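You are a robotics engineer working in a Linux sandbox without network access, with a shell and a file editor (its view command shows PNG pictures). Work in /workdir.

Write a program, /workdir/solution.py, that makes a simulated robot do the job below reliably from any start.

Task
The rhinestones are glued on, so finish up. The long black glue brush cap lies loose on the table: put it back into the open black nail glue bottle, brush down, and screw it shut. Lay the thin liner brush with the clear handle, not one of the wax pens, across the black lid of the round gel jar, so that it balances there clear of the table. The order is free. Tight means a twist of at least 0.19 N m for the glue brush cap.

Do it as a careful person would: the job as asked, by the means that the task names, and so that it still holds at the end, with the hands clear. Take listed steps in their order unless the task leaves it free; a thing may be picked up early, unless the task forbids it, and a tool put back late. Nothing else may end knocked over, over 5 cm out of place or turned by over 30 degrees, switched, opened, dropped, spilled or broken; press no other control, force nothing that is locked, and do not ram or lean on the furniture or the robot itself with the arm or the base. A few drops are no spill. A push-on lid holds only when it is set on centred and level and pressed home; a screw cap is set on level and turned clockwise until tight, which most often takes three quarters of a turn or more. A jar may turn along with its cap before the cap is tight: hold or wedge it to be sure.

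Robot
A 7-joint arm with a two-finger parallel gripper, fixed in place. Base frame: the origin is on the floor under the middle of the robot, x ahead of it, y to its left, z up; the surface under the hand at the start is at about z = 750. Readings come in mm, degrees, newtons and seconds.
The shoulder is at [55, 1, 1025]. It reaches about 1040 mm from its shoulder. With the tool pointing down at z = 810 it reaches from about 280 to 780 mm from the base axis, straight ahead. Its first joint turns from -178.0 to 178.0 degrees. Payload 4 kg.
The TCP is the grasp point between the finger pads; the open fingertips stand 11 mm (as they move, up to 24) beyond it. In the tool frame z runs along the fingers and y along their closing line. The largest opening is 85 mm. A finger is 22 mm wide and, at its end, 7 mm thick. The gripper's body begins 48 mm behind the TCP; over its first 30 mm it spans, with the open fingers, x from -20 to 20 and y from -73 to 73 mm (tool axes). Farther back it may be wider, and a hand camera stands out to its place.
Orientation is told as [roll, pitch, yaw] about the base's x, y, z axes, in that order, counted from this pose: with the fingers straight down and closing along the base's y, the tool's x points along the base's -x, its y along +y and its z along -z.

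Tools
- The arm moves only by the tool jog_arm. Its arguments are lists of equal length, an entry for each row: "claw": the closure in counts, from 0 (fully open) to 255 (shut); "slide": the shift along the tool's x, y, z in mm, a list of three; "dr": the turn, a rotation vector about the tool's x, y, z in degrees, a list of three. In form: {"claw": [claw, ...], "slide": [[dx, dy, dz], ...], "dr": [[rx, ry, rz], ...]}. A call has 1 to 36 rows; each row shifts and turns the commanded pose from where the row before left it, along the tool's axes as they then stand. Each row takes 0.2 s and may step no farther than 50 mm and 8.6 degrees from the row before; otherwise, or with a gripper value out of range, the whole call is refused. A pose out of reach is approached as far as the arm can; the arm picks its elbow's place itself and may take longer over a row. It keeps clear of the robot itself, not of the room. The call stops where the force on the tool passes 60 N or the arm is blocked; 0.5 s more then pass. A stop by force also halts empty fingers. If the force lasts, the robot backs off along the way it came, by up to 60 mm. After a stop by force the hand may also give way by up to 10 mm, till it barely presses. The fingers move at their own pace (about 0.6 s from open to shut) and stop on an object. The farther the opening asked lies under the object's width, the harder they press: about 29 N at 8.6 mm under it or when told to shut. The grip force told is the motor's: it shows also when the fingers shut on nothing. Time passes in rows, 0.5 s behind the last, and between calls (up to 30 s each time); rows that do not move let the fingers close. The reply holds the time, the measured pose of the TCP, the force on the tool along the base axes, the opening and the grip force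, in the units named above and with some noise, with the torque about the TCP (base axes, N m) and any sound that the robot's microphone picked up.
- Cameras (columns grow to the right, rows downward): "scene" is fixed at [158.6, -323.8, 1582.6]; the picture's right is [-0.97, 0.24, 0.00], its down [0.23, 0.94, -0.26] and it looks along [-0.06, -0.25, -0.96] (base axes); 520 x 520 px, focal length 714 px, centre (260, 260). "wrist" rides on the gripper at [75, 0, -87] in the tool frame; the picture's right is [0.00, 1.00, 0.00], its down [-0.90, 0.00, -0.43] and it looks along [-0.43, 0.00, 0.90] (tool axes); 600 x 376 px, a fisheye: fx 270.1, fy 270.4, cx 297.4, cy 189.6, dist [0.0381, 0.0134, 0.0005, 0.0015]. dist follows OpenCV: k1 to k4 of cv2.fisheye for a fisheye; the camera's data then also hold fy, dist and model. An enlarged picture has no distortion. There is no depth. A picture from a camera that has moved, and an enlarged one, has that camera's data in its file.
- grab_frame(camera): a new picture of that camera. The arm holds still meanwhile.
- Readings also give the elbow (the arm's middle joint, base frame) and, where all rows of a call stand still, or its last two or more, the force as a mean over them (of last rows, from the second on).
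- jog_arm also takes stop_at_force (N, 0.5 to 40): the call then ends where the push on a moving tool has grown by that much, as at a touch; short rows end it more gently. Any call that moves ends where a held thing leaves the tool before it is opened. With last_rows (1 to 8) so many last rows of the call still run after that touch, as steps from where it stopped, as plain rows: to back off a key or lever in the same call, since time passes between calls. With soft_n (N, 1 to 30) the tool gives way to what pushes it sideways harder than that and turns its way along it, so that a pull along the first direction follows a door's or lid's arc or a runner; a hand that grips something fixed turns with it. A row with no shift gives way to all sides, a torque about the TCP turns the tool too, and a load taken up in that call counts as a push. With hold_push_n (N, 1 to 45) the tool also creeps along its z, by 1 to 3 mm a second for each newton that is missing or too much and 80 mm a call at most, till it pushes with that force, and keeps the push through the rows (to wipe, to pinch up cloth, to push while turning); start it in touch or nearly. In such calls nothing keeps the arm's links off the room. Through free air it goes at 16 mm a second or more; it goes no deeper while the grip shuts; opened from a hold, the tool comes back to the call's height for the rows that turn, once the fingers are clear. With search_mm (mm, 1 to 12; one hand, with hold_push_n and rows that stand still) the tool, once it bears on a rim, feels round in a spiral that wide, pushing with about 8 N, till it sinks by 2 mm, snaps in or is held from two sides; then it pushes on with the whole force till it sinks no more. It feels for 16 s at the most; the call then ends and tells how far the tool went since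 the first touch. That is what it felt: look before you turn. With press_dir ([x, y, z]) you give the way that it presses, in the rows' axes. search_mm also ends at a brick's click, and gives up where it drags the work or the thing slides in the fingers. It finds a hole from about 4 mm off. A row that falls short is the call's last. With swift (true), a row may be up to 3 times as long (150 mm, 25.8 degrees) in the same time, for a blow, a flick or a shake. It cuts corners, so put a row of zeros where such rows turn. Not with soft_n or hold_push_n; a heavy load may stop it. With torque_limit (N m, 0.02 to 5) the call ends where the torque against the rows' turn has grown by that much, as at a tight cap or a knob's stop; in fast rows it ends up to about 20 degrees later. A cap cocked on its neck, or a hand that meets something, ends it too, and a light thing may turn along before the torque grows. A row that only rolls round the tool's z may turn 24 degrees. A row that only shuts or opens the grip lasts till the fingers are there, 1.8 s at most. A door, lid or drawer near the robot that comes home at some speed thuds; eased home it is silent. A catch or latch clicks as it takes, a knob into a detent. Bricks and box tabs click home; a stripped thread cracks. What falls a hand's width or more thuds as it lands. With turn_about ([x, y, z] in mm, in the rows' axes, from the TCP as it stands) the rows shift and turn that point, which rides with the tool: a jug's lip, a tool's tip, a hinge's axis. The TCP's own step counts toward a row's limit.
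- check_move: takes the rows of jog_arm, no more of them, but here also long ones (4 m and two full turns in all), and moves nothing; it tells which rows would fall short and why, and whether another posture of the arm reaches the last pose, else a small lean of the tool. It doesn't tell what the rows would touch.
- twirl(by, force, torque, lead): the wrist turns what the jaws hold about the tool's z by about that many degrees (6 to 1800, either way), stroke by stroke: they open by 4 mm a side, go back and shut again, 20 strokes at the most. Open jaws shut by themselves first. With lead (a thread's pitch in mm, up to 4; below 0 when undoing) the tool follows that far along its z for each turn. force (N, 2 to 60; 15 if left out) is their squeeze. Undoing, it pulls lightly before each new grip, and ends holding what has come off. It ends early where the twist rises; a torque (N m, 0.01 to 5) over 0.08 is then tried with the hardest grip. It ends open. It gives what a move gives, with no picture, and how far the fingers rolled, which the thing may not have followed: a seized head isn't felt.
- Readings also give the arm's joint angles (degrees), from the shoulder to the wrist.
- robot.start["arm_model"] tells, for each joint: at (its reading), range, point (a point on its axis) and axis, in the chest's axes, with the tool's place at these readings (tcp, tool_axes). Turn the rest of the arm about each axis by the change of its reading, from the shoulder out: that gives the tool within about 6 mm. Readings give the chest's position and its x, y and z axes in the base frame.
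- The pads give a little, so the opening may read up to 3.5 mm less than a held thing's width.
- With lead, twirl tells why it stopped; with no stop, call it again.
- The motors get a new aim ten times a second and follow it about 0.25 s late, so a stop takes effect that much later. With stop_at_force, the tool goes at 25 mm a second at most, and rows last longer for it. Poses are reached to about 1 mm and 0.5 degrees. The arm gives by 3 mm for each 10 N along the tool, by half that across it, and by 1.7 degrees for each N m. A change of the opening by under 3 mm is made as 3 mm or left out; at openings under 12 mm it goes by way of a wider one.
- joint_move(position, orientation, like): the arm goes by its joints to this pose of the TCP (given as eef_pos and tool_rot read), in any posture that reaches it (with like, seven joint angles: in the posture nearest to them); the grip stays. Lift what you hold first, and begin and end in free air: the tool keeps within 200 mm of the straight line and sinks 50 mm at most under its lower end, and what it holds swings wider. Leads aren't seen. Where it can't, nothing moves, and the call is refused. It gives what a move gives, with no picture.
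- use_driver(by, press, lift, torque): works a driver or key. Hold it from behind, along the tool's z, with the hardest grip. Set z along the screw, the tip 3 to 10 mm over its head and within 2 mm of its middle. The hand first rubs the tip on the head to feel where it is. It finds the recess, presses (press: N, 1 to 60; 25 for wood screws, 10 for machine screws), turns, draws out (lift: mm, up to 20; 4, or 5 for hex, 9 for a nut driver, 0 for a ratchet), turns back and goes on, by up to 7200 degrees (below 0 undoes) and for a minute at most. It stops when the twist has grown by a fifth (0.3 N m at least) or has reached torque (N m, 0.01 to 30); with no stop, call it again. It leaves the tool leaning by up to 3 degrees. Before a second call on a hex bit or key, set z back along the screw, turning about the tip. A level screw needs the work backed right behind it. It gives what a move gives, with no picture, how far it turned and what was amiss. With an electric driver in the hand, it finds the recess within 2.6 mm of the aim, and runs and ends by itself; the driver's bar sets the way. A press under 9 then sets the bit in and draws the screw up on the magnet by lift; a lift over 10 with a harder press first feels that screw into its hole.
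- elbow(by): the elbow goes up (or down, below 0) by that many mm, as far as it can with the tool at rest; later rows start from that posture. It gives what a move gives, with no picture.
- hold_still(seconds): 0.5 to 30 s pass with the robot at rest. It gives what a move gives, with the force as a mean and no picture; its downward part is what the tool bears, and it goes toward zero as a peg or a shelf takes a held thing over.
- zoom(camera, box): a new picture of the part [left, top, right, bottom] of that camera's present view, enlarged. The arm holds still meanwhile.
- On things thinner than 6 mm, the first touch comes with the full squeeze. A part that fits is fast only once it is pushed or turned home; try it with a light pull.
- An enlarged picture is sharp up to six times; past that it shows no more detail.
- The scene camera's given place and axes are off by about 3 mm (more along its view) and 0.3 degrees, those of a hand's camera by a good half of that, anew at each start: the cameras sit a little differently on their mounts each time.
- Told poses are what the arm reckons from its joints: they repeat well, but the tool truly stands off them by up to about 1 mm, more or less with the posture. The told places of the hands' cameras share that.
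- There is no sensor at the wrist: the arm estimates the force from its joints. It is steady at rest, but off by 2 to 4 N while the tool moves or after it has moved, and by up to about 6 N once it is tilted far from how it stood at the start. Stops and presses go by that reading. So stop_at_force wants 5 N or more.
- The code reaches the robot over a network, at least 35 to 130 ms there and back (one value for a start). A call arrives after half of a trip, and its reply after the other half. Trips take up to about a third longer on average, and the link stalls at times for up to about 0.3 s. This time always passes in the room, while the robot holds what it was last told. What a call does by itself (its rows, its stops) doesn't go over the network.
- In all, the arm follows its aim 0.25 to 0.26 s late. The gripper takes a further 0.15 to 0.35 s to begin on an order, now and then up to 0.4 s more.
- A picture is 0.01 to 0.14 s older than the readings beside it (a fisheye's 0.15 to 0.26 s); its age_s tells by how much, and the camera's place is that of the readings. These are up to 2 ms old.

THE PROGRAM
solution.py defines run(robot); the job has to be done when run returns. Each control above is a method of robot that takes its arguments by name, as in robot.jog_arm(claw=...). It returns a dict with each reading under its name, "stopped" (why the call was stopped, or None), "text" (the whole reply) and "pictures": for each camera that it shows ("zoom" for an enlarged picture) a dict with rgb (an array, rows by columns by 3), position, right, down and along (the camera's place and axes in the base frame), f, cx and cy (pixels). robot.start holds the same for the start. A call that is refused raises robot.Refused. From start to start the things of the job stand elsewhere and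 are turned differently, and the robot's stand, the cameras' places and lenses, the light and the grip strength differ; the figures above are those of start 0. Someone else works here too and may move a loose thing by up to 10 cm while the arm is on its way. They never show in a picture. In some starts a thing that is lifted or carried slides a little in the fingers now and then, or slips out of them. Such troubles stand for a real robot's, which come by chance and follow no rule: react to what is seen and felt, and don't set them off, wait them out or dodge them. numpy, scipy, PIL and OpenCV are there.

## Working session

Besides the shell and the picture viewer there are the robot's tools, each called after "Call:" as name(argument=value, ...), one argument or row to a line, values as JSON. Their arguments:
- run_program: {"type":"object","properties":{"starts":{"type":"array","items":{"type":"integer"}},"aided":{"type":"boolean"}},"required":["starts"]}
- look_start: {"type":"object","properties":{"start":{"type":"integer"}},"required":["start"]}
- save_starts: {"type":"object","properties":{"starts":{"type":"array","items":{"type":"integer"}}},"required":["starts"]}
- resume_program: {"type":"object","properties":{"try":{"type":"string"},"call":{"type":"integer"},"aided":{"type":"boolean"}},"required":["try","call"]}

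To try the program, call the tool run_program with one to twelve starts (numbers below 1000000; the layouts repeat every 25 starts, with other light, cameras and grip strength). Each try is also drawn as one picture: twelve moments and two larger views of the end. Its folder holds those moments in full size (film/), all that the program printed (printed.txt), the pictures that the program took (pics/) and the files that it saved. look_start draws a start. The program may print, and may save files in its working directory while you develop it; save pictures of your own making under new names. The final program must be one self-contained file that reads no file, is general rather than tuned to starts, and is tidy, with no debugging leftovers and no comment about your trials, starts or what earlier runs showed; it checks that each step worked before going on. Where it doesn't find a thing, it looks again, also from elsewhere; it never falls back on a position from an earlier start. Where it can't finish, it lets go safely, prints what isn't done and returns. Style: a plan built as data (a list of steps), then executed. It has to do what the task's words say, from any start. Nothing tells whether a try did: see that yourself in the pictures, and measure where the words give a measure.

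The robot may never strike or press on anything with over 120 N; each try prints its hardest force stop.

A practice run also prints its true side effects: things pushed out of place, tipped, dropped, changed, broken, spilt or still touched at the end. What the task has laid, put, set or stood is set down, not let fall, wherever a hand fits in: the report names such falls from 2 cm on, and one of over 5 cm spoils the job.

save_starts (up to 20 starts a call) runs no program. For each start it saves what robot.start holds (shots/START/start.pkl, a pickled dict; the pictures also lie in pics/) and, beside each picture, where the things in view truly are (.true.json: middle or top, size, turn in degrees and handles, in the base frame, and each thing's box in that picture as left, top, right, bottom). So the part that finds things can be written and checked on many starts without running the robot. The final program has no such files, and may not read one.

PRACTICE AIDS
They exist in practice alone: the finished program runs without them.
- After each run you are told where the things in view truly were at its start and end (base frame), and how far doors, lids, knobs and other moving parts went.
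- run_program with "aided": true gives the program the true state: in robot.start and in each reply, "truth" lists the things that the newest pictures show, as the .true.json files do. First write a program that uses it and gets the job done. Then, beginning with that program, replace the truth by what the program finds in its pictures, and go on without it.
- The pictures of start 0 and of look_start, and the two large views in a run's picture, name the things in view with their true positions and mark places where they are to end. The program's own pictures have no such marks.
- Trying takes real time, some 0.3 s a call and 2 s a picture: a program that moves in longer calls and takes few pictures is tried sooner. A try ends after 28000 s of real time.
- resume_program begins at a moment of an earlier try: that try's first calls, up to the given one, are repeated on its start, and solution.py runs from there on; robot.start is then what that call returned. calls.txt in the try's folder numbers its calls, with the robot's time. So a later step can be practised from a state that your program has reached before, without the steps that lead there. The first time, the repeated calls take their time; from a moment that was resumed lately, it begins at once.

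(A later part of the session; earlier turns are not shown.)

View /workdir/runs/045_start3019/film.png

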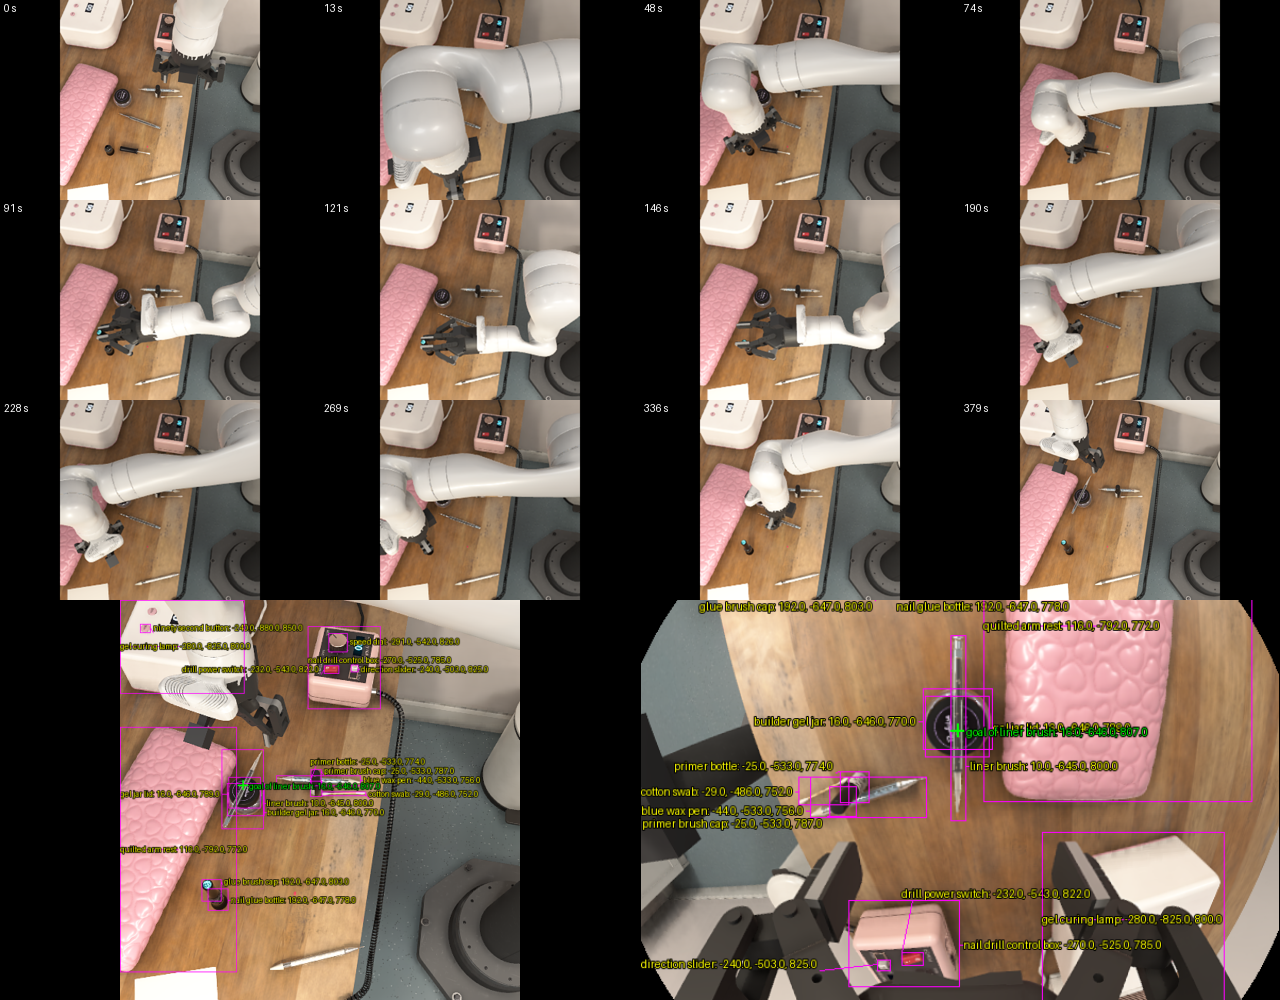

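Call:
run_program(
  starts=[3000,3001,3002,3003,3004,3005,3006,3007,3008,3009,3010,3023],
)

```text
start 3000: the program ran to its end; ended at 333 s after 188 calls; force stops 0; side effects: none; picture: runs/046_start3000/film.png
truly, at the start (base frame, mm): nail glue bottle middle [237.0, -559.0, 778.0], turned -118.0 degrees; liner brush middle [131.0, -574.0, 755.0], turned -67.0 degrees; gel jar lid middle [116.0, -646.0, 789.0], turned 0.0 degrees; direction slider middle [-140.0, -503.0, 825.0], slid to 0.0 (shut 0.0, open 14.0); drill power switch middle [-132.0, -543.0, 822.0], turned to -13.0 degrees (shut -13.0, open 13.0); speed dial middle [-191.0, -542.0, 826.0], turned to 0.0 degrees (shut 0.0, open 270.0); nail drill control box middle [-170.0, -525.0, 785.0], turned 0.0 degrees; primer brush cap middle [75.0, -533.0, 787.0], turned 8.0 degrees; cotton swab middle [71.0, -486.0, 752.0], turned 102.0 degrees; blue wax pen middle [56.0, -533.0, 756.0], turned 97.0 degrees; primer bottle middle [75.0, -533.0, 774.0], turned 8.0 degrees
truly, at the end (base frame, mm): nail glue bottle middle [235.0, -561.0, 778.0], turned -56.0 degrees; liner brush middle [121.0, -645.0, 800.0], turned -7.0 degrees; gel jar lid middle [116.0, -645.0, 789.0], turned 0.0 degrees; primer brush cap middle [75.0, -533.0, 787.0], turned 8.0 degrees; builder gel jar middle [116.0, -645.0, 770.0], turned 0.0 degrees; primer bottle middle [75.0, -533.0, 774.0], turned 8.0 degrees; glue brush cap middle [235.0, -561.0, 803.0], turned 54.0 degrees; blue wax pen middle [56.0, -533.0, 756.0], turned 97.0 degrees; cotton swab middle [71.0, -486.0, 752.0], turned 102.0 degrees; quilted arm rest middle [216.0, -792.0, 772.0]; drill power switch middle [-132.0, -543.0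, 822.0], turned to -13.0 degrees (shut -13.0, open 13.0); direction slider middle [-140.0, -503.0, 825.0], slid to 0.0 (shut 0.0, open 14.0); nail drill control box middle [-170.0, -525.0, 785.0], turned 0.0 degrees; gel curing lamp middle [-180.0, -825.0, 800.0], turned 0.0 degrees; pearl wax pen middle [349.0, -480.0, 755.0], turned -67.0 degrees; coiled cord middle [161.0, -405.0, 678.0]
truly, parts that move: direction slider slides from 0 (shut) to 14 (open) mm: 0 at the start, 0 to 0 on the way, 0 at the end; drill power switch turns from -13 (shut) to 13 (open) degrees: -13 at the start, -13 to -13 on the way, -13 at the end; speed dial turns from 0 (shut) to 270 (open) degrees: 0 at the start, 0 to 0 on the way, 0 at the end; ninety second button slides from 0 (shut) to 2 (open) mm: -0 at the start, -0 to -0 on the way, -0 at the end; sixty second button slides from 0 (shut) to 2 (open) mm: -0 at the start, -0 to -0 on the way, -0 at the end; thirty second button slides from 0 (shut) to 2 (open) mm: -0 at the start, -0 to -0 on the way, -0 at the end; dust collector switch turns from -13 (shut) to 13 (open) degrees: -13 at the start, -13 to -13 on the way, -13 at the end; sanding band turns from 0 (shut) to 360 (open) degrees: -0 at the start, -0 to -0 on the way, -0 at the end
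Done.

start 3001: the program ran to its end; ended at 357 s after 195 calls; force stops 0; side effects: none; picture: runs/046_start3001/film.png
truly, at the start (base frame, mm): nail glue bottle middle [431.0, -545.0, 778.0], turned -10.0 degrees; liner brush middle [463.0, -419.0, 755.0], turned -22.0 degrees; gel jar lid middle [503.0, -481.0, 789.0], turned 45.0 degrees; direction slider middle [221.0, -561.0, 825.0], slid to 0.0 (shut 0.0, open 14.0); drill power switch middle [256.0, -584.0, 822.0], turned to -13.0 degrees (shut -13.0, open 13.0); speed dial middle [212.0, -624.0, 826.0], turned to 0.0 degrees (shut 0.0, open 270.0); nail drill control box middle [216.0, -598.0, 785.0], turned 45.0 degrees; primer brush cap middle [394.0, -430.0, 787.0], turned 53.0 degrees; cotton swab middle [359.0, -400.0, 752.0], turned 147.0 degrees; blue wax pen middle [381.0, -444.0, 756.0], turned 142.0 degrees; primer bottle middle [394.0, -430.0, 774.0], turned 53.0 degrees; coiled cord middle [365.0, -279.0, 678.0]; builder gel jar middle [503.0, -481.0, 770.0], turned 45.0 degrees
truly, at the end (base frame, mm): nail glue bottle middle [436.0, -549.0, 778.0], turned 49.0 degrees; liner brush middle [508.0, -479.0, 800.0], turned 23.0 degrees; gel jar lid middle [503.0, -481.0, 789.0], turned 45.0 degrees; glue brush cap middle [436.0, -549.0, 803.0], turned 115.0 degrees; primer brush cap middle [394.0, -430.0, 787.0], turned 53.0 degrees; builder gel jar middle [503.0, -481.0, 770.0], turned 45.0 degrees; primer bottle middle [394.0, -430.0, 774.0], turned 53.0 degrees; blue wax pen middle [381.0, -444.0, 756.0], turned 142.0 degrees; cotton swab middle [359.0, -400.0, 752.0], turned 147.0 degrees; quilted arm rest middle [677.0, -514.0, 772.0]; drill power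 switch middle [256.0, -584.0, 822.0], turned to -13.0 degrees (shut -13.0, open 13.0); speed dial middle [212.0, -624.0, 826.0], turned to 0.0 degrees (shut 0.0, open 270.0); nail drill control box middle [216.0, -598.0, 785.0], turned 45.0 degrees; ninety second button middle [488.0, -827.0, 850.0], slid to -0.0 (shut 0.0, open 2.0); gel curing lamp middle [421.0, -817.0, 800.0], turned 45.0 degrees; pearl wax pen middle [551.0, -199.0, 755.0], turned -22.0 degrees
truly, parts that move: direction slider slides from 0 (shut) to 14 (open) mm: 0 at the start, 0 to 0 on the way, 0 at the end; drill power switch turns from -13 (shut) to 13 (open) degrees: -13 at the start, -13 to -13 on the way, -13 at the end; speed dial turns from 0 (shut) to 270 (open) degrees: 0 at the start, 0 to 0 on the way, 0 at the end; sixty second button slides from 0 (shut) to 2 (open) mm: -0 at the start, -0 to -0 on the way, -0 at the end; thirty second button slides from 0 (shut) to 2 (open) mm: -0 at the start, -0 to -0 on the way, -0 at the end; dust collector switch turns from -13 (shut) to 13 (open) degrees: -13 at the start, -13 to -13 on the way, -13 at the end; sanding band turns from 0 (shut) to 360 (open) degrees: -0 at the start, -0 to -0 on the way, -0 at the end; ninety second button slides from 0 (shut) to 2 (open) mm: -0 at the start, -0 to -0 on the way, -0 at the end
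Done.

start 3002: the program ran to its end; ended at 334 s after 193 calls; force stops 0; side effects: none; picture: runs/046_start3002/film.png
truly, at the start (base frame, mm): nail glue bottle middle [4.0, -585.0, 778.0], turned 11.0 degrees; liner brush middle [79.0, -499.0, 755.0], turned 168.0 degrees; gel jar lid middle [16.0, -646.0, 789.0], turned 0.0 degrees; direction slider middle [-240.0, -503.0, 825.0], slid to 0.0 (shut 0.0, open 14.0); drill power switch middle [-232.0, -543.0, 822.0], turned to -13.0 degrees (shut -13.0, open 13.0); speed dial middle [-291.0, -542.0, 826.0], turned to 0.0 degrees (shut 0.0, open 270.0); nail drill control box middle [-270.0, -525.0, 785.0], turned 0.0 degrees; primer brush cap middle [-25.0, -533.0, 787.0], turned 8.0 degrees; cotton swab middle [-29.0, -486.0, 752.0], turned 102.0 degrees; blue wax pen middle [-44.0, -533.0, 756.0], turned 97.0 degrees; primer bottle middle [-25.0, -533.0, 774.0], turned 8.0 degrees; builder gel jar middle [16.0, -646.0, 770.0], turned 0.0 degrees; coiled cord middle [61.0, -405.0, 678.0]; nail drill control box cord middle [-550.0, -513.0, 761.0]; gel curing lamp middle [-280.0, -825.0, 800.0], turned 0.0 degrees
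truly, at the end (base frame, mm): nail glue bottle middle [-2.0, -584.0, 778.0], turned 72.0 degrees; liner brush middle [11.0, -644.0, 800.0], turned 169.0 degrees; gel jar lid middle [16.0, -646.0, 789.0], turned 0.0 degrees; glue brush cap middle [-2.0, -584.0, 803.0], turned 38.0 degrees; primer brush cap middle [-25.0, -533.0, 787.0], turned 8.0 degrees; builder gel jar middle [16.0, -646.0, 770.0], turned 0.0 degrees; primer bottle middle [-25.0, -533.0, 774.0], turned 8.0 degrees; blue wax pen middle [-44.0, -533.0, 756.0], turned 97.0 degrees; cotton swab middle [-29.0, -486.0, 752.0], turned 102.0 degrees; quilted arm rest middle [116.0, -792.0, 772.0]; drill power switch middle [-232.0, -543.0, 822.0], turned to -13.0 degrees (shut -13.0, open 13.0); direction slider middle [-240.0, -503.0, 825.0], slid to 0.0 (shut 0.0, open 14.0); speed dial middle [-291.0, -542.0, 826.0], turned to 0.0 degrees (shut 0.0, open 270.0); nail drill control box middle [-270.0, -525.0, 785.0], turned 0.0 degrees; gel curing lamp middle [-280.0, -825.0, 800.0], turned 0.0 degrees; pearl wax pen middle [249.0, -480.0, 755.0], turned -67.0 degrees
truly, parts that move: direction slider slides from 0 (shut) to 14 (open) mm: 0 at the start, 0 to 0 on the way, 0 at the end; drill power switch turns from -13 (shut) to 13 (open) degrees: -13 at the start, -13 to -13 on the way, -13 at the end; speed dial turns from 0 (shut) to 270 (open) degrees: 0 at the start, 0 to 0 on the way, 0 at the end; ninety second button slides from 0 (shut) to 2 (open) mm: -0 at the start, -0 to -0 on the way, -0 at the end; sanding band turns from 0 (shut) to 360 (open) degrees: -0 at the start, -0 to -0 on the way, -0 at the end
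Done.

start 3003: the program ran to its end; ended at 343 s after 193 calls; force stops 0; side effects: none; picture: runs/046_start3003/film.png
truly, at the start (base frame, mm): nail glue bottle middle [198.0, -598.0, 778.0], turned 167.0 degrees; liner brush middle [81.0, -524.0, 755.0], turned -67.0 degrees; gel jar lid middle [66.0, -596.0, 789.0], turned 0.0 degrees; primer brush cap middle [25.0, -483.0, 787.0], turned 8.0 degrees; glue brush cap middle [230.0, -517.0, 759.0], turned 0.0 degrees; pearl wax pen middle [299.0, -430.0, 755.0], turned -67.0 degrees; primer bottle middle [25.0, -483.0, 774.0], turned 8.0 degrees; cotton swab middle [21.0, -436.0, 752.0], turned 102.0 degrees; blue wax pen middle [6.0, -483.0, 756.0], turned 97.0 degrees; builder gel jar middle [66.0, -596.0, 770.0], turned 0.0 degrees; coiled cord middle [111.0, -355.0, 678.0]; nail drill handpiece middle [497.0, -415.0, 766.0], turned 0.0 degrees; paper towel middle [410.0, -619.0, 751.0], its own corners [[481.0, -656.0, 750.0], [481.0, -656.0, 751.0], [377.0, -691.0, 751.0], [377.0, -691.0, 750.0]], 53% lying open
truly, at the end (base frame, mm): nail glue bottle middle [197.0, -605.0, 778.0], turned -139.0 degrees; liner brush middle [71.0, -596.0, 800.0], turned -7.0 degrees; gel jar lid middle [66.0, -596.0, 789.0], turned 0.0 degrees; primer brush cap middle [25.0, -483.0, 787.0], turned 8.0 degrees; builder gel jar middle [66.0, -596.0, 770.0], turned 0.0 degrees; glue brush cap middle [197.0, -605.0, 803.0], turned 56.0 degrees; primer bottle middle [25.0, -483.0, 774.0], turned 8.0 degrees; blue wax pen middle [6.0, -483.0, 756.0], turned 97.0 degrees; cotton swab middle [21.0, -436.0, 752.0], turned 102.0 degrees; quilted arm rest middle [166.0, -742.0, 772.0]; drill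 power switch middle [-182.0, -493.0, 822.0], turned to -13.0 degrees (shut -13.0, open 13.0); direction slider middle [-190.0, -453.0, 825.0], slid to 0.0 (shut 0.0, open 14.0); speed dial middle [-241.0, -492.0, 826.0], turned to 0.0 degrees (shut 0.0, open 270.0); nail drill control box middle [-220.0, -475.0, 785.0], turned 0.0 degrees; gel curing lamp middle [-230.0, -775.0, 800.0], turned 0.0 degrees; pearl wax pen middle [299.0, -430.0, 755.0], turned -67.0 degrees
truly, parts that move: drill power switch turns from -13 (shut) to 13 (open) degrees: -13 at the start, -13 to -13 on the way, -13 at the end; direction slider slides from 0 (shut) to 14 (open) mm: 0 at the start, 0 to 0 on the way, 0 at the end; speed dial turns from 0 (shut) to 270 (open) degrees: 0 at the start, 0 to 0 on the way, 0 at the end; sanding band turns from 0 (shut) to 360 (open) degrees: -0 at the start, -0 to -0 on the way, -0 at the end
Done.

start 3004: the program ran to its end; ended at 329 s after 195 calls; force stops 0; side effects: none; picture: runs/046_start3004/film.png
truly, at the start (base frame, mm): nail glue bottle middle [327.0, -387.0, 778.0], turned -45.0 degrees; liner brush middle [463.0, -349.0, 755.0], turned -22.0 degrees; gel jar lid middle [503.0, -410.0, 789.0], turned 45.0 degrees; direction slider middle [221.0, -490.0, 825.0], slid to 0.0 (shut 0.0, open 14.0); speed dial middle [212.0, -554.0, 826.0], turned to 0.0 degrees (shut 0.0, open 270.0); drill power switch middle [255.0, -513.0, 822.0], turned to -13.0 degrees (shut -13.0, open 13.0); nail drill control box middle [216.0, -527.0, 785.0], turned 45.0 degrees; nail drill control box cord middle [9.0, -717.0, 761.0]; primer brush cap middle [394.0, -360.0, 787.0], turned 53.0 degrees; cotton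 swab middle [358.0, -329.0, 752.0], turned 147.0 degrees; blue wax pen middle [381.0, -373.0, 756.0], turned 142.0 degrees; primer bottle middle [394.0, -360.0, 774.0], turned 53.0 degrees; nail drill control box plug middle [-119.0, -826.0, 860.0], turned 135.0 degrees; dust collector switch middle [223.0, -838.0, 827.0], turned to -13.0 degrees (shut -13.0, open 13.0)
truly, at the end (base frame, mm): nail glue bottle middle [329.0, -389.0, 778.0], turned 16.0 degrees; liner brush middle [507.0, -408.0, 800.0], turned 37.0 degrees; gel jar lid middle [503.0, -410.0, 789.0], turned 45.0 degrees; primer brush cap middle [394.0, -360.0, 787.0], turned 53.0 degrees; builder gel jar middle [503.0, -410.0, 770.0], turned 45.0 degrees; glue brush cap middle [329.0, -389.0, 803.0], turned 155.0 degrees; primer bottle middle [394.0, -360.0, 774.0], turned 53.0 degrees; blue wax pen middle [381.0, -373.0, 756.0], turned 142.0 degrees; cotton swab middle [358.0, -329.0, 752.0], turned 147.0 degrees; quilted arm rest middle [677.0, -443.0, 772.0]; drill power switch middle [255.0, -513.0, 822.0], turned to -13.0 degrees (shut -13.0, open 13.0); direction slider middle [221.0, -490.0, 825.0], slid to 0.0 (shut 0.0, open 14.0); speed dial middle [212.0, -554.0, 826.0], turned to 0.0 degrees (shut 0.0, open 270.0); nail drill control box middle [216.0, -527.0, 785.0], turned 45.0 degrees; gel curing lamp middle [421.0, -746.0, 800.0], turned 45.0 degrees; pearl wax pen middle [551.0, -128.0, 755.0], turned -22.0 degrees
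truly, parts that move: direction slider slides from 0 (shut) to 14 (open) mm: 0 at the start, 0 to 0 on the way, 0 at the end; speed dial turns from 0 (shut) to 270 (open) degrees: 0 at the start, 0 to 0 on the way, 0 at the end; drill power switch turns from -13 (shut) to 13 (open) degrees: -13 at the start, -13 to -13 on the way, -13 at the end; dust collector switch turns from -13 (shut) to 13 (open) degrees: -13 at the start, -13 to -13 on the way, -13 at the end; sixty second button slides from 0 (shut) to 2 (open) mm: -0 at the start, -0 to -0 on the way, -0 at the end; sanding band turns from 0 (shut) to 360 (open) degrees: -0 at the start, -0 to -0 on the way, -0 at the end
Done.

start 3005: the program ran to its end; ended at 348 s after 194 calls; force stops 0; side effects: none; picture: runs/046_start3005/film.png
truly, at the start (base frame, mm): nail glue bottle middle [656.0, -327.0, 778.0], turned 91.0 degrees; liner brush middle [427.0, -471.0, 755.0], turned 164.0 degrees; gel jar lid middle [574.0, -410.0, 789.0], turned 45.0 degrees; direction slider middle [292.0, -490.0, 825.0], slid to 0.0 (shut 0.0, open 14.0); drill power switch middle [326.0, -513.0, 822.0], turned to -13.0 degrees (shut -13.0, open 13.0); speed dial middle [283.0, -554.0, 826.0], turned to 0.0 degrees (shut 0.0, open 270.0); nail drill control box middle [286.0, -527.0, 785.0], turned 45.0 degrees; primer brush cap middle [465.0, -360.0, 787.0], turned 53.0 degrees; cotton swab middle [429.0, -329.0, 752.0], turned 147.0 degrees; blue wax pen middle [451.0, -373.0, 756.0], turned 142.0 degrees; primer bottle middle [465.0, -360.0, 774.0], turned 53.0 degrees
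truly, at the end (base frame, mm): nail glue bottle middle [655.0, -326.0, 778.0], turned 149.0 degrees; liner brush middle [569.0, -413.0, 800.0], turned -150.0 degrees; gel jar lid middle [574.0, -410.0, 789.0], turned 45.0 degrees; primer brush cap middle [465.0, -360.0, 787.0], turned 53.0 degrees; builder gel jar middle [574.0, -410.0, 770.0], turned 45.0 degrees; glue brush cap middle [655.0, -326.0, 803.0], turned 129.0 degrees; primer bottle middle [465.0, -360.0, 774.0], turned 53.0 degrees; blue wax pen middle [451.0, -373.0, 756.0], turned 142.0 degrees; cotton swab middle [429.0, -329.0, 752.0], turned 147.0 degrees; quilted arm rest middle [748.0, -443.0, 772.0]; drill power switch middle [326.0, -513.0, 822.0], turned to -13.0 degrees (shut -13.0, open 13.0); direction slider middle [292.0, -490.0, 825.0], slid to 0.0 (shut 0.0, open 14.0); speed dial middle [283.0, -554.0, 826.0], turned to 0.0 degrees (shut 0.0, open 270.0); nail drill control box middle [286.0, -527.0, 785.0], turned 45.0 degrees; ninety second button middle [558.0, -757.0, 850.0], slid to -0.0 (shut 0.0, open 2.0); gel curing lamp middle [491.0, -746.0, 800.0], turned 45.0 degrees
truly, parts that move: direction slider slides from 0 (shut) to 14 (open) mm: 0 at the start, 0 to 0 on the way, 0 at the end; drill power switch turns from -13 (shut) to 13 (open) degrees: -13 at the start, -13 to -13 on the way, -13 at the end; speed dial turns from 0 (shut) to 270 (open) degrees: 0 at the start, 0 to 0 on the way, 0 at the end; thirty second button slides from 0 (shut) to 2 (open) mm: -0 at the start, -0 to -0 on the way, -0 at the end; dust collector switch turns from -13 (shut) to 13 (open) degrees: -13 at the start, -13 to -13 on the way, -13 at the end; sanding band turns from 0 (shut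) to 360 (open) degrees: -0 at the start, -0 to -0 on the way, -0 at the end; ninety second button slides from 0 (shut) to 2 (open) mm: -0 at the start, -0 to -0 on the way, -0 at the end
Done.

start 3006: the program ran to its end; ended at 323 s after 186 calls; force stops 0; side effects: none; picture: runs/046_start3006/film.png
truly, at the start (base frame, mm): nail glue bottle middle [301.0, -462.0, 778.0], turned 135.0 degrees; liner brush middle [407.0, -293.0, 755.0], turned -163.0 degrees; gel jar lid middle [432.0, -410.0, 789.0], turned 45.0 degrees; primer brush cap middle [324.0, -360.0, 787.0], turned 53.0 degrees; direction slider middle [151.0, -490.0, 825.0], slid to 0.0 (shut 0.0, open 14.0); drill power switch middle [185.0, -513.0, 822.0], turned to -13.0 degrees (shut -13.0, open 13.0); primer bottle middle [324.0, -360.0, 774.0], turned 53.0 degrees; speed dial middle [142.0, -554.0, 826.0], turned to 0.0 degrees (shut 0.0, open 270.0); blue wax pen middle [310.0, -373.0, 756.0], turned 142.0 degrees; cotton swab middle [288.0, -329.0, 752.0], turned 147.0 degrees; nail drill control box middle [145.0, -527.0, 785.0], turned 45.0 degrees; builder gel jar middle [432.0, -410.0, 770.0], turned 45.0 degrees; glue brush cap middle [493.0, -239.0, 759.0], turned 45.0 degrees; coiled cord middle [294.0, -208.0, 678.0]; gel curing lamp middle [350.0, -746.0, 800.0], turned 45.0 degrees
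truly, at the end (base frame, mm): nail glue bottle middle [303.0, -467.0, 778.0], turned -161.0 degrees; liner brush middle [428.0, -414.0, 800.0], turned -148.0 degrees; gel jar lid middle [432.0, -410.0, 789.0], turned 45.0 degrees; glue brush cap middle [303.0, -467.0, 803.0], turned 137.0 degrees; primer brush cap middle [324.0, -360.0, 787.0], turned 53.0 degrees; builder gel jar middle [432.0, -410.0, 770.0], turned 45.0 degrees; primer bottle middle [324.0, -360.0, 774.0], turned 53.0 degrees; blue wax pen middle [310.0, -373.0, 756.0], turned 142.0 degrees; cotton swab middle [288.0, -329.0, 752.0], turned 147.0 degrees; quilted arm rest middle [607.0, -443.0, 772.0]; drill power switch middle [185.0, -513.0, 822.0], turned to -13.0 degrees (shut -13.0, open 13.0); direction slider middle [151.0, -490.0, 825.0], slid to 0.0 (shut 0.0, open 14.0); nail drill control box middle [145.0, -527.0, 785.0], turned 45.0 degrees; ninety second button middle [417.0, -757.0, 850.0], slid to -0.0 (shut 0.0, open 2.0); gel curing lamp middle [350.0, -746.0, 800.0], turned 45.0 degrees; pearl wax pen middle [480.0, -128.0, 755.0], turned -22.0 degrees
truly, parts that move: direction slider slides from 0 (shut) to 14 (open) mm: 0 at the start, 0 to 0 on the way, 0 at the end; drill power switch turns from -13 (shut) to 13 (open) degrees: -13 at the start, -13 to -13 on the way, -13 at the end; speed dial turns from 0 (shut) to 270 (open) degrees: 0 at the start, 0 to 0 on the way, 0 at the end; ninety second button slides from 0 (shut) to 2 (open) mm: -0 at the start, -0 to -0 on the way, -0 at the end; sixty second button slides from 0 (shut) to 2 (open) mm: -0 at the start, -0 to -0 on the way, -0 at the end
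Done.

start 3007: the program ran to its end; ended at 332 s after 188 calls; force stops 0; side effects: none; picture: runs/046_start3007/film.png
truly, at the start (base frame, mm): nail glue bottle middle [193.0, -632.0, 778.0], turned -92.0 degrees; liner brush middle [146.0, -597.0, 755.0], turned 95.0 degrees; gel jar lid middle [66.0, -646.0, 789.0], turned 0.0 degrees; direction slider middle [-190.0, -503.0, 825.0], slid to 0.0 (shut 0.0, open 14.0); drill power switch middle [-182.0, -543.0, 822.0], turned to -13.0 degrees (shut -13.0, open 13.0); speed dial middle [-241.0, -542.0, 826.0], turned to 0.0 degrees (shut 0.0, open 270.0); nail drill control box middle [-220.0, -525.0, 785.0], turned 0.0 degrees; primer brush cap middle [25.0, -533.0, 787.0], turned 8.0 degrees; cotton swab middle [21.0, -486.0, 752.0], turned 102.0 degrees; blue wax pen middle [6.0, -533.0, 756.0], turned 97.0 degrees; primer bottle middle [25.0, -533.0, 774.0], turned 8.0 degrees
truly, at the end (base frame, mm): nail glue bottle middle [195.0, -633.0, 778.0], turned -31.0 degrees; liner brush middle [61.0, -645.0, 800.0], turned 170.0 degrees; gel jar lid middle [66.0, -646.0, 789.0], turned 0.0 degrees; primer brush cap middle [25.0, -533.0, 787.0], turned 8.0 degrees; builder gel jar middle [66.0, -646.0, 770.0], turned 0.0 degrees; glue brush cap middle [195.0, -633.0, 803.0], turned 82.0 degrees; primer bottle middle [25.0, -533.0, 774.0], turned 8.0 degrees; blue wax pen middle [6.0, -533.0, 756.0], turned 97.0 degrees; cotton swab middle [21.0, -486.0, 752.0], turned 102.0 degrees; quilted arm rest middle [166.0, -792.0, 772.0]; drill power switch middle [-182.0, -543.0, 822.0], turned to -13.0 degrees (shut -13.0, open 13.0); direction slider middle [-190.0, -503.0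, 825.0], slid to 0.0 (shut 0.0, open 14.0); nail drill control box middle [-220.0, -525.0, 785.0], turned 0.0 degrees; gel curing lamp middle [-230.0, -825.0, 800.0], turned 0.0 degrees; pearl wax pen middle [299.0, -480.0, 755.0], turned -67.0 degrees; coiled cord middle [111.0, -405.0, 678.0]
truly, parts that move: direction slider slides from 0 (shut) to 14 (open) mm: 0 at the start, 0 to 0 on the way, 0 at the end; drill power switch turns from -13 (shut) to 13 (open) degrees: -13 at the start, -13 to -13 on the way, -13 at the end; speed dial turns from 0 (shut) to 270 (open) degrees: 0 at the start, 0 to 0 on the way, 0 at the end; ninety second button slides from 0 (shut) to 2 (open) mm: -0 at the start, -0 to -0 on the way, -0 at the end; sixty second button slides from 0 (shut) to 2 (open) mm: -0 at the start, -0 to -0 on the way, -0 at the end; thirty second button slides from 0 (shut) to 2 (open) mm: -0 at the start, -0 to -0 on the way, -0 at the end; dust collector switch turns from -13 (shut) to 13 (open) degrees: -13 at the start, -13 to -13 on the way, -13 at the end; sanding band turns from 0 (shut) to 360 (open) degrees: -0 at the start, -0 to -0 on the way, -0 at the end
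Done.

start 3008: the program ran to its end; ended at 436 s after 250 calls; force stops 0; side effects: none; picture: runs/046_start3008/film.png
truly, at the start (base frame, mm): nail glue bottle middle [345.0, -650.0, 778.0], turned -93.0 degrees; liner brush middle [131.0, -574.0, 755.0], turned -67.0 degrees; gel jar lid middle [116.0, -646.0, 789.0], turned 0.0 degrees; pearl wax pen middle [349.0, -480.0, 755.0], turned -67.0 degrees; nail drill handpiece middle [547.0, -465.0, 766.0], turned 0.0 degrees; handpiece cradle middle [550.0, -465.0, 761.0], turned 0.0 degrees; glue brush cap middle [280.0, -567.0, 759.0], turned 0.0 degrees; coiled cord middle [161.0, -405.0, 678.0]; primer brush cap middle [75.0, -533.0, 787.0], turned 8.0 degrees; sanding band middle [631.0, -465.0, 766.0], turned to -0.0 degrees (shut 0.0, open 360.0); cotton swab middle [71.0, -486.0, 752.0], turned 102.0 degrees; primer bottle middle [75.0, -533.0, 774.0], turned 8.0 degrees; blue wax pen middle [56.0, -533.0, 756.0], turned 97.0 degrees
truly, at the end (base frame, mm): nail glue bottle middle [346.0, -617.0, 778.0], turned -35.0 degrees; liner brush middle [122.0, -647.0, 800.0], turned -8.0 degrees; gel jar lid middle [116.0, -646.0, 789.0], turned 0.0 degrees; primer brush cap middle [75.0, -533.0, 787.0], turned 8.0 degrees; builder gel jar middle [116.0, -646.0, 770.0], turned 0.0 degrees; primer bottle middle [75.0, -533.0, 774.0], turned 8.0 degrees; blue wax pen middle [56.0, -533.0, 756.0], turned 97.0 degrees; cotton swab middle [71.0, -486.0, 752.0], turned 102.0 degrees; quilted arm rest middle [216.0, -792.0, 772.0]; drill power switch middle [-132.0, -543.0, 822.0], turned to -13.0 degrees (shut -13.0, open 13.0); glue brush cap middle [346.0, -617.0, 803.0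], turned 81.0 degrees; direction slider middle [-140.0, -503.0, 825.0], slid to 0.0 (shut 0.0, open 14.0); nail drill control box middle [-170.0, -525.0, 785.0], turned 0.0 degrees; gel curing lamp middle [-180.0, -825.0, 800.0], turned 0.0 degrees; pearl wax pen middle [349.0, -480.0, 755.0], turned -67.0 degrees; coiled cord middle [161.0, -405.0, 678.0]
truly, parts that move: sanding band turns from 0 (shut) to 360 (open) degrees: -0 at the start, -0 to -0 on the way, -0 at the end; drill power switch turns from -13 (shut) to 13 (open) degrees: -13 at the start, -13 to -13 on the way, -13 at the end; direction slider slides from 0 (shut) to 14 (open) mm: 0 at the start, 0 to 0 on the way, 0 at the end; speed dial turns from 0 (shut) to 270 (open) degrees: 0 at the start, 0 to 0 on the way, 0 at the end; dust collector switch turns from -13 (shut) to 13 (open) degrees: -13 at the start, -13 to -13 on the way, -13 at the end; ninety second button slides from 0 (shut) to 2 (open) mm: -0 at the start, -0 to -0 on the way, -0 at the end
Done.

start 3009: the program ran to its end; ended at 336 s after 184 calls; force stops 0; side effects: none; picture: runs/046_start3009/film.png
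truly, at the start (base frame, mm): nail glue bottle middle [414.0, -344.0, 778.0], turned 55.0 degrees; liner brush middle [383.0, -542.0, 755.0], turned 32.0 degrees; gel jar lid middle [467.0, -446.0, 789.0], turned 45.0 degrees; pearl wax pen middle [516.0, -163.0, 755.0], turned -22.0 degrees; nail drill handpiece middle [645.0, -13.0, 766.0], turned 45.0 degrees; handpiece cradle middle [647.0, -11.0, 761.0], turned 45.0 degrees; glue brush cap middle [529.0, -274.0, 759.0], turned 45.0 degrees; sanding band middle [705.0, 47.0, 766.0], turned to -0.0 degrees (shut 0.0, open 360.0); primer brush cap middle [359.0, -395.0, 787.0], turned 53.0 degrees; coiled cord middle [330.0, -244.0, 678.0]; paper towel middle [728.0, -218.0, 751.0], its own corners [[804.0, -195.0, 750.0], [804.0, -194.0, 751.0], [755.0, -293.0, 751.0], [755.0, -293.0, 750.0]], 53% lying open; cherry brush cap middle [813.0, 14.0, 789.0], turned 31.0 degrees
truly, at the end (base frame, mm): nail glue bottle middle [416.0, -347.0, 778.0], turned 114.0 degrees; liner brush middle [472.0, -443.0, 800.0], turned 32.0 degrees; gel jar lid middle [468.0, -446.0, 789.0], turned 45.0 degrees; glue brush cap middle [416.0, -347.0, 803.0], turned 72.0 degrees; primer brush cap middle [359.0, -395.0, 787.0], turned 53.0 degrees; builder gel jar middle [468.0, -446.0, 770.0], turned 45.0 degrees; primer bottle middle [359.0, -395.0, 774.0], turned 53.0 degrees; blue wax pen middle [345.0, -408.0, 756.0], turned 142.0 degrees; cotton swab middle [323.0, -364.0, 752.0], turned 147.0 degrees; quilted arm rest middle [642.0, -478.0, 772.0]; drill power switch middle [220.0, -548.0, 822.0], turned to -13.0 degrees (shut -13.0, open 13.0); direction slider middle [186.0, -525.0, 825.0], slid to 0.0 (shut 0.0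, open 14.0); speed dial middle [177.0, -589.0, 826.0], turned to 0.0 degrees (shut 0.0, open 270.0); nail drill control box middle [180.0, -562.0, 785.0], turned 45.0 degrees; ninety second button middle [452.0, -792.0, 850.0], slid to -0.0 (shut 0.0, open 2.0); gel curing lamp middle [385.0, -781.0, 800.0], turned 45.0 degrees
truly, parts that move: sanding band turns from 0 (shut) to 360 (open) degrees: -0 at the start, -0 to -0 on the way, -0 at the end; direction slider slides from 0 (shut) to 14 (open) mm: 0 at the start, 0 to 0 on the way, 0 at the end; drill power switch turns from -13 (shut) to 13 (open) degrees: -13 at the start, -13 to -13 on the way, -13 at the end; speed dial turns from 0 (shut) to 270 (open) degrees: 0 at the start, 0 to 0 on the way, 0 at the end; ninety second button slides from 0 (shut) to 2 (open) mm: -0 at the start, -0 to -0 on the way, -0 at the end
Done.

start 3010: the program ran to its end; ended at 407 s after 251 calls; force stops 0; side effects: none; picture: runs/046_start3010/film.png
truly, at the start (base frame, mm): nail glue bottle middle [120.0, -501.0, 778.0], turned -83.0 degrees; liner brush middle [231.0, -599.0, 755.0], turned 85.0 degrees; gel jar lid middle [116.0, -646.0, 789.0], turned 0.0 degrees; pearl wax pen middle [349.0, -480.0, 755.0], turned -67.0 degrees; glue brush cap middle [280.0, -567.0, 759.0], turned 0.0 degrees; primer brush cap middle [75.0, -533.0, 787.0], turned 8.0 degrees; cotton swab middle [71.0, -486.0, 752.0], turned 102.0 degrees; coiled cord middle [161.0, -405.0, 678.0]; primer bottle middle [75.0, -533.0, 774.0], turned 8.0 degrees; nail drill handpiece middle [547.0, -465.0, 766.0], turned 0.0 degrees; handpiece cradle middle [550.0, -465.0, 761.0], turned 0.0 degrees; blue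 wax pen middle [56.0, -533.0, 756.0], turned 97.0 degrees; builder gel jar middle [116.0, -646.0, 770.0], turned 0.0 degrees; paper towel middle [460.0, -669.0, 751.0], its own corners [[531.0, -706.0, 750.0], [531.0, -706.0, 751.0], [427.0, -741.0, 751.0], [427.0, -741.0, 750.0]], 53% lying open
truly, at the end (base frame, mm): nail glue bottle middle [116.0, -503.0, 778.0], turned -23.0 degrees; liner brush middle [111.0, -644.0, 800.0], turned 161.0 degrees; gel jar lid middle [116.0, -646.0, 789.0], turned 0.0 degrees; primer brush cap middle [75.0, -533.0, 787.0], turned 8.0 degrees; glue brush cap middle [116.0, -503.0, 803.0], turned 48.0 degrees; builder gel jar middle [116.0, -646.0, 770.0], turned 0.0 degrees; primer bottle middle [75.0, -533.0, 774.0], turned 8.0 degrees; blue wax pen middle [56.0, -533.0, 756.0], turned 97.0 degrees; cotton swab middle [71.0, -486.0, 752.0], turned 102.0 degrees; quilted arm rest middle [216.0, -792.0, 772.0]; drill power switch middle [-132.0, -543.0, 822.0], turned to -13.0 degrees (shut -13.0, open 13.0); direction slider middle [-140.0, -503.0, 825.0], slid to 0.0 (shut 0.0, open 14.0); speed dial middle [-191.0, -542.0, 826.0], turned to 0.0 degrees (shut 0.0, open 270.0); nail drill control box middle [-170.0, -525.0, 785.0], turned 0.0 degrees; ninety second button middle [-140.0, -880.0, 850.0], slid to -0.0 (shut 0.0, open 2.0); gel curing lamp middle [-180.0, -825.0, 800.0], turned 0.0 degrees
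truly, parts that move: direction slider slides from 0 (shut) to 14 (open) mm: 0 at the start, 0 to 0 on the way, 0 at the end; drill power switch turns from -13 (shut) to 13 (open) degrees: -13 at the start, -13 to -13 on the way, -13 at the end; speed dial turns from 0 (shut) to 270 (open) degrees: 0 at the start, 0 to 0 on the way, 0 at the end; dust collector switch turns from -13 (shut) to 13 (open) degrees: -13 at the start, -13 to -13 on the way, -13 at the end; sanding band turns from 0 (shut) to 360 (open) degrees: -0 at the start, -0 to -0 on the way, -0 at the end; ninety second button slides from 0 (shut) to 2 (open) mm: -0 at the start, -0 to -0 on the way, -0 at the end
Done.

start 3023: the program ran to its end; ended at 340 s after 191 calls; force stops 0; side effects: none; picture: runs/046_start3023/film.png
truly, at the start (base frame, mm): nail glue bottle middle [571.0, -255.0, 778.0], turned -136.0 degrees; liner brush middle [435.0, -477.0, 755.0], turned 129.0 degrees; gel jar lid middle [574.0, -410.0, 789.0], turned 45.0 degrees; pearl wax pen middle [622.0, -128.0, 755.0], turned -22.0 degrees; nail drill handpiece middle [751.0, 23.0, 766.0], turned 45.0 degrees; handpiece cradle middle [753.0, 25.0, 761.0], turned 45.0 degrees
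truly, at the end (base frame, mm): nail glue bottle middle [572.0, -257.0, 778.0], turned -73.0 degrees; liner brush middle [578.0, -407.0, 800.0], turned 39.0 degrees; gel jar lid middle [574.0, -410.0, 789.0], turned 45.0 degrees; primer brush cap middle [465.0, -360.0, 787.0], turned 53.0 degrees; builder gel jar middle [574.0, -410.0, 770.0], turned 45.0 degrees; primer bottle middle [465.0, -360.0, 774.0], turned 53.0 degrees; glue brush cap middle [572.0, -257.0, 803.0], turned 101.0 degrees; blue wax pen middle [452.0, -373.0, 756.0], turned 142.0 degrees; cotton swab middle [429.0, -329.0, 752.0], turned 147.0 degrees; quilted arm rest middle [748.0, -443.0, 772.0]; drill power switch middle [326.0, -513.0, 822.0], turned to -13.0 degrees (shut -13.0, open 13.0); direction slider middle [292.0, -490.0, 825.0], slid to 0.0 (shut 0.0, open 14.0); speed dial middle [283.0, -554.0, 826.0], turned to 0.0 degrees (shut 0.0, open 270.0); nail drill control box middle [286.0, -527.0, 785.0], turned 45.0 degrees; gel curing lamp middle [491.0, -746.0, 800.0], turned 45.0 degrees; pearl wax pen middle [622.0, -128.0, 755.0], turned -22.0 degrees
truly, parts that move: direction slider slides from 0 (shut) to 14 (open) mm: 0 at the start, 0 to 0 on the way, 0 at the end; drill power switch turns from -13 (shut) to 13 (open) degrees: -13 at the start, -13 to -13 on the way, -13 at the end; speed dial turns from 0 (shut) to 270 (open) degrees: 0 at the start, 0 to 0 on the way, 0 at the end; dust collector switch turns from -13 (shut) to 13 (open) degrees: -13 at the start, -13 to -13 on the way, -13 at the end; sanding band turns from 0 (shut) to 360 (open) degrees: -0 at the start, -0 to -0 on the way, -0 at the end; ninety second button slides from 0 (shut) to 2 (open) mm: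 -0 at the start, -0 to -0 on the way, -0 at the end
Done.
```

Call:
run_program(
  starts=[3024],
)

```text
start 3024: the program ran to its end; ended at 336 s after 210 calls; force stops 0; side effects: none; picture: runs/047_start3024/film.png
truly, at the start (base frame, mm): nail glue bottle middle [302.0, -609.0, 778.0], turned -12.0 degrees; liner brush middle [81.0, -574.0, 755.0], turned -67.0 degrees; gel jar lid middle [66.0, -646.0, 789.0], turned 0.0 degrees; primer brush cap middle [25.0, -533.0, 787.0], turned 8.0 degrees; primer bottle middle [25.0, -533.0, 774.0], turned 8.0 degrees; cotton swab middle [21.0, -486.0, 752.0], turned 102.0 degrees; blue wax pen middle [6.0, -533.0, 756.0], turned 97.0 degrees; direction slider middle [-190.0, -503.0, 825.0], slid to 0.0 (shut 0.0, open 14.0); drill power switch middle [-182.0, -543.0, 822.0], turned to -13.0 degrees (shut -13.0, open 13.0); builder gel jar middle [66.0, -646.0, 770.0], turned 0.0 degrees; glue brush cap middle [230.0, -567.0, 759.0], turned 0.0 degrees; coiled cord middle [111.0, -405.0, 678.0]; speed dial middle [-241.0, -542.0, 826.0], turned to 0.0 degrees (shut 0.0, open 270.0); nail drill control box middle [-220.0, -525.0, 785.0], turned 0.0 degrees; pearl wax pen middle [299.0, -480.0, 755.0], turned -67.0 degrees; quilted arm rest middle [166.0, -792.0, 772.0]
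truly, at the end (base frame, mm): nail glue bottle middle [304.0, -613.0, 778.0], turned 47.0 degrees; liner brush middle [71.0, -646.0, 800.0], turned -8.0 degrees; gel jar lid middle [66.0, -646.0, 789.0], turned 0.0 degrees; primer brush cap middle [25.0, -533.0, 787.0], turned 8.0 degrees; builder gel jar middle [66.0, -646.0, 770.0], turned 0.0 degrees; primer bottle middle [25.0, -533.0, 774.0], turned 8.0 degrees; blue wax pen middle [6.0, -533.0, 756.0], turned 97.0 degrees; cotton swab middle [21.0, -486.0, 752.0], turned 102.0 degrees; quilted arm rest middle [166.0, -792.0, 772.0]; drill power switch middle [-182.0, -543.0, 822.0], turned to -13.0 degrees (shut -13.0, open 13.0); direction slider middle [-190.0, -503.0, 825.0], slid to 0.0 (shut 0.0, open 14.0); glue brush cap middle [304.0, -613.0, 803.0], turned 86.0 degrees; speed dial middle [-241.0, -542.0, 826.0], turned to 0.0 degrees (shut 0.0, open 270.0); nail drill control box middle [-220.0, -525.0, 785.0], turned 0.0 degrees; gel curing lamp middle [-230.0, -825.0, 800.0], turned 0.0 degrees; pearl wax pen middle [299.0, -480.0, 755.0], turned -67.0 degrees
truly, parts that move: direction slider slides from 0 (shut) to 14 (open) mm: 0 at the start, 0 to 0 on the way, 0 at the end; drill power switch turns from -13 (shut) to 13 (open) degrees: -13 at the start, -13 to -13 on the way, -13 at the end; speed dial turns from 0 (shut) to 270 (open) degrees: 0 at the start, 0 to 0 on the way, 0 at the end; dust collector switch turns from -13 (shut) to 13 (open) degrees: -13 at the start, -13 to -13 on the way, -13 at the end; sanding band turns from 0 (shut) to 360 (open) degrees: -0 at the start, -0 to -0 on the way, -0 at the end; ninety second button slides from 0 (shut) to 2 (open) mm: -0 at the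 start, -0 to -0 on the way, -0 at the end
Done.
```

```bash
cd /workdir && for d in runs/045_* runs/046_*; do echo "$d: $(tr '\n' '|' < $d/printed.txt)"; done; md5sum solution.py
```

```text
runs/045_start3011: Done.|
runs/045_start3012: Done.|
runs/045_start3013: Done.|
runs/045_start3014: Done.|
runs/045_start3015: Done.|
runs/045_start3016: Done.|
runs/045_start3017: Done.|
runs/045_start3018: Done.|
runs/045_start3019: Done.|
runs/045_start3020: Done.|
runs/045_start3021: Done.|
runs/045_start3022: Done.|
runs/046_start3000: Done.|
runs/046_start3001: Done.|
runs/046_start3002: Done.|
runs/046_start3003: Done.|
runs/046_start3004: Done.|
runs/046_start3005: Done.|
runs/046_start3006: Done.|
runs/046_start3007: Done.|
runs/046_start3008: Done.|
runs/046_start3009: Done.|
runs/046_start3010: Done.|
runs/046_start3023: Done.|
7c8c0bb6b8a9510f978e0b0cd0b92029  solution.py
```

View /workdir/runs/046_start3010/film.png

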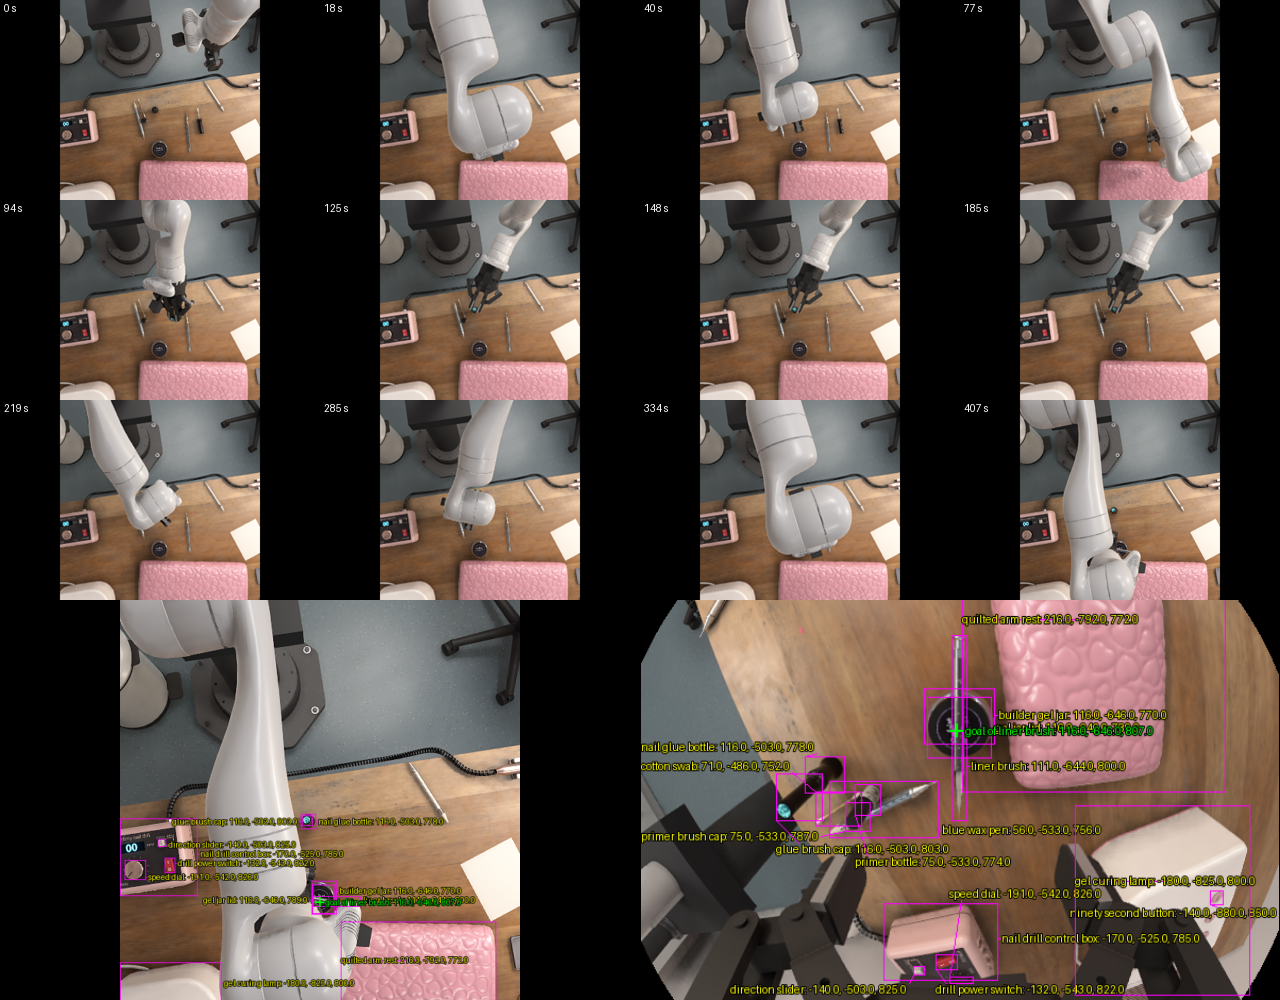

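```bash
cd /workdir && cut -c1-150 runs/046_start3010/calls.txt | sed -n 55,175p
```

```text
55 109.7 s zoom
56 111.4 s jog_arm
57 111.5 s zoom
58 113.2 s jog_arm
59 113.3 s zoom
60 115.1 s jog_arm
61 117.4 s jog_arm
62 117.5 s zoom
63 119.2 s jog_arm
64 119.4 s zoom
65 121.0 s jog_arm
66 121.2 s zoom
67 122.9 s jog_arm
68 125.2 s jog_arm
69 125.3 s zoom
70 127.0 s jog_arm
71 127.1 s zoom
72 128.8 s jog_arm
73 128.9 s zoom
74 130.6 s jog_arm
75 132.8 s jog_arm
76 132.9 s zoom
77 134.6 s jog_arm
78 134.7 s zoom
79 136.4 s jog_arm
80 136.5 s zoom
81 138.2 s jog_arm
82 140.5 s jog_arm
83 140.6 s zoom
84 142.3 s jog_arm
85 142.4 s zoom
86 144.1 s jog_arm
87 144.2 s zoom
88 146.0 s jog_arm
89 148.2 s jog_arm
90 148.3 s zoom
91 150.0 s jog_arm
92 150.1 s zoom
93 151.8 s jog_arm
94 151.9 s zoom
95 153.6 s jog_arm
96 155.9 s jog_arm
97 156.0 s zoom
98 157.7 s jog_arm
99 157.8 s zoom
100 159.5 s jog_arm
101 159.6 s zoom
102 161.4 s jog_arm
103 163.7 s jog_arm
104 163.8 s zoom
105 165.5 s jog_arm
106 165.6 s zoom
107 167.2 s jog_arm
108 167.3 s zoom
109 169.1 s jog_arm
110 171.2 s jog_arm
111 171.4 s zoom
112 173.1 s jog_arm
113 173.2 s zoom
114 174.8 s jog_arm
115 174.9 s zoom
116 176.7 s jog_arm
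117 179.2 s jog_arm
118 179.3 s zoom
119 181.0 s jog_arm
120 181.1 s zoom
121 182.8 s jog_arm
122 182.9 s zoom
123 184.6 s jog_arm
124 187.3 s jog_arm
125 187.4 s zoom
126 189.1 s jog_arm
127 189.2 s zoom
128 191.2 s jog_arm
129 192.7 s jog_arm
130 193.9 s jog_arm
131 196.3 s jog_arm
132 197.4 s jog_arm
133 199.2 s joint_move
134 201.0 s joint_move
135 202.8 s joint_move
136 204.6 s joint_move
137 206.4 s joint_move
138 208.2 s joint_move
139 209.9 s joint_move
140 210.8 s jog_arm
141 211.8 s jog_arm
142 211.9 s zoom
143 215.2 s jog_arm
144 215.3 s zoom
145 216.5 s jog_arm
146 219.2 s jog_arm
147 220.8 s jog_arm
148 222.0 s jog_arm
149 227.7 s jog_arm
150 228.7 s jog_arm
151 229.9 s jog_arm
152 230.1 s zoom
153 235.8 s jog_arm
154 235.9 s zoom
155 237.0 s jog_arm
156 238.0 s jog_arm
157 239.1 s jog_arm
158 240.3 s jog_arm
159 241.5 s jog_arm
160 247.1 s jog_arm
161 248.2 s jog_arm
162 249.4 s jog_arm
163 249.5 s zoom
164 255.2 s jog_arm
165 255.3 s zoom
166 256.4 s jog_arm
167 257.5 s jog_arm
168 258.7 s jog_arm
169 259.9 s jog_arm
170 260.9 s jog_arm
171 266.6 s jog_arm
172 267.6 s jog_arm
173 268.8 s jog_arm
174 268.9 s zoom
175 274.6 s jog_arm
```

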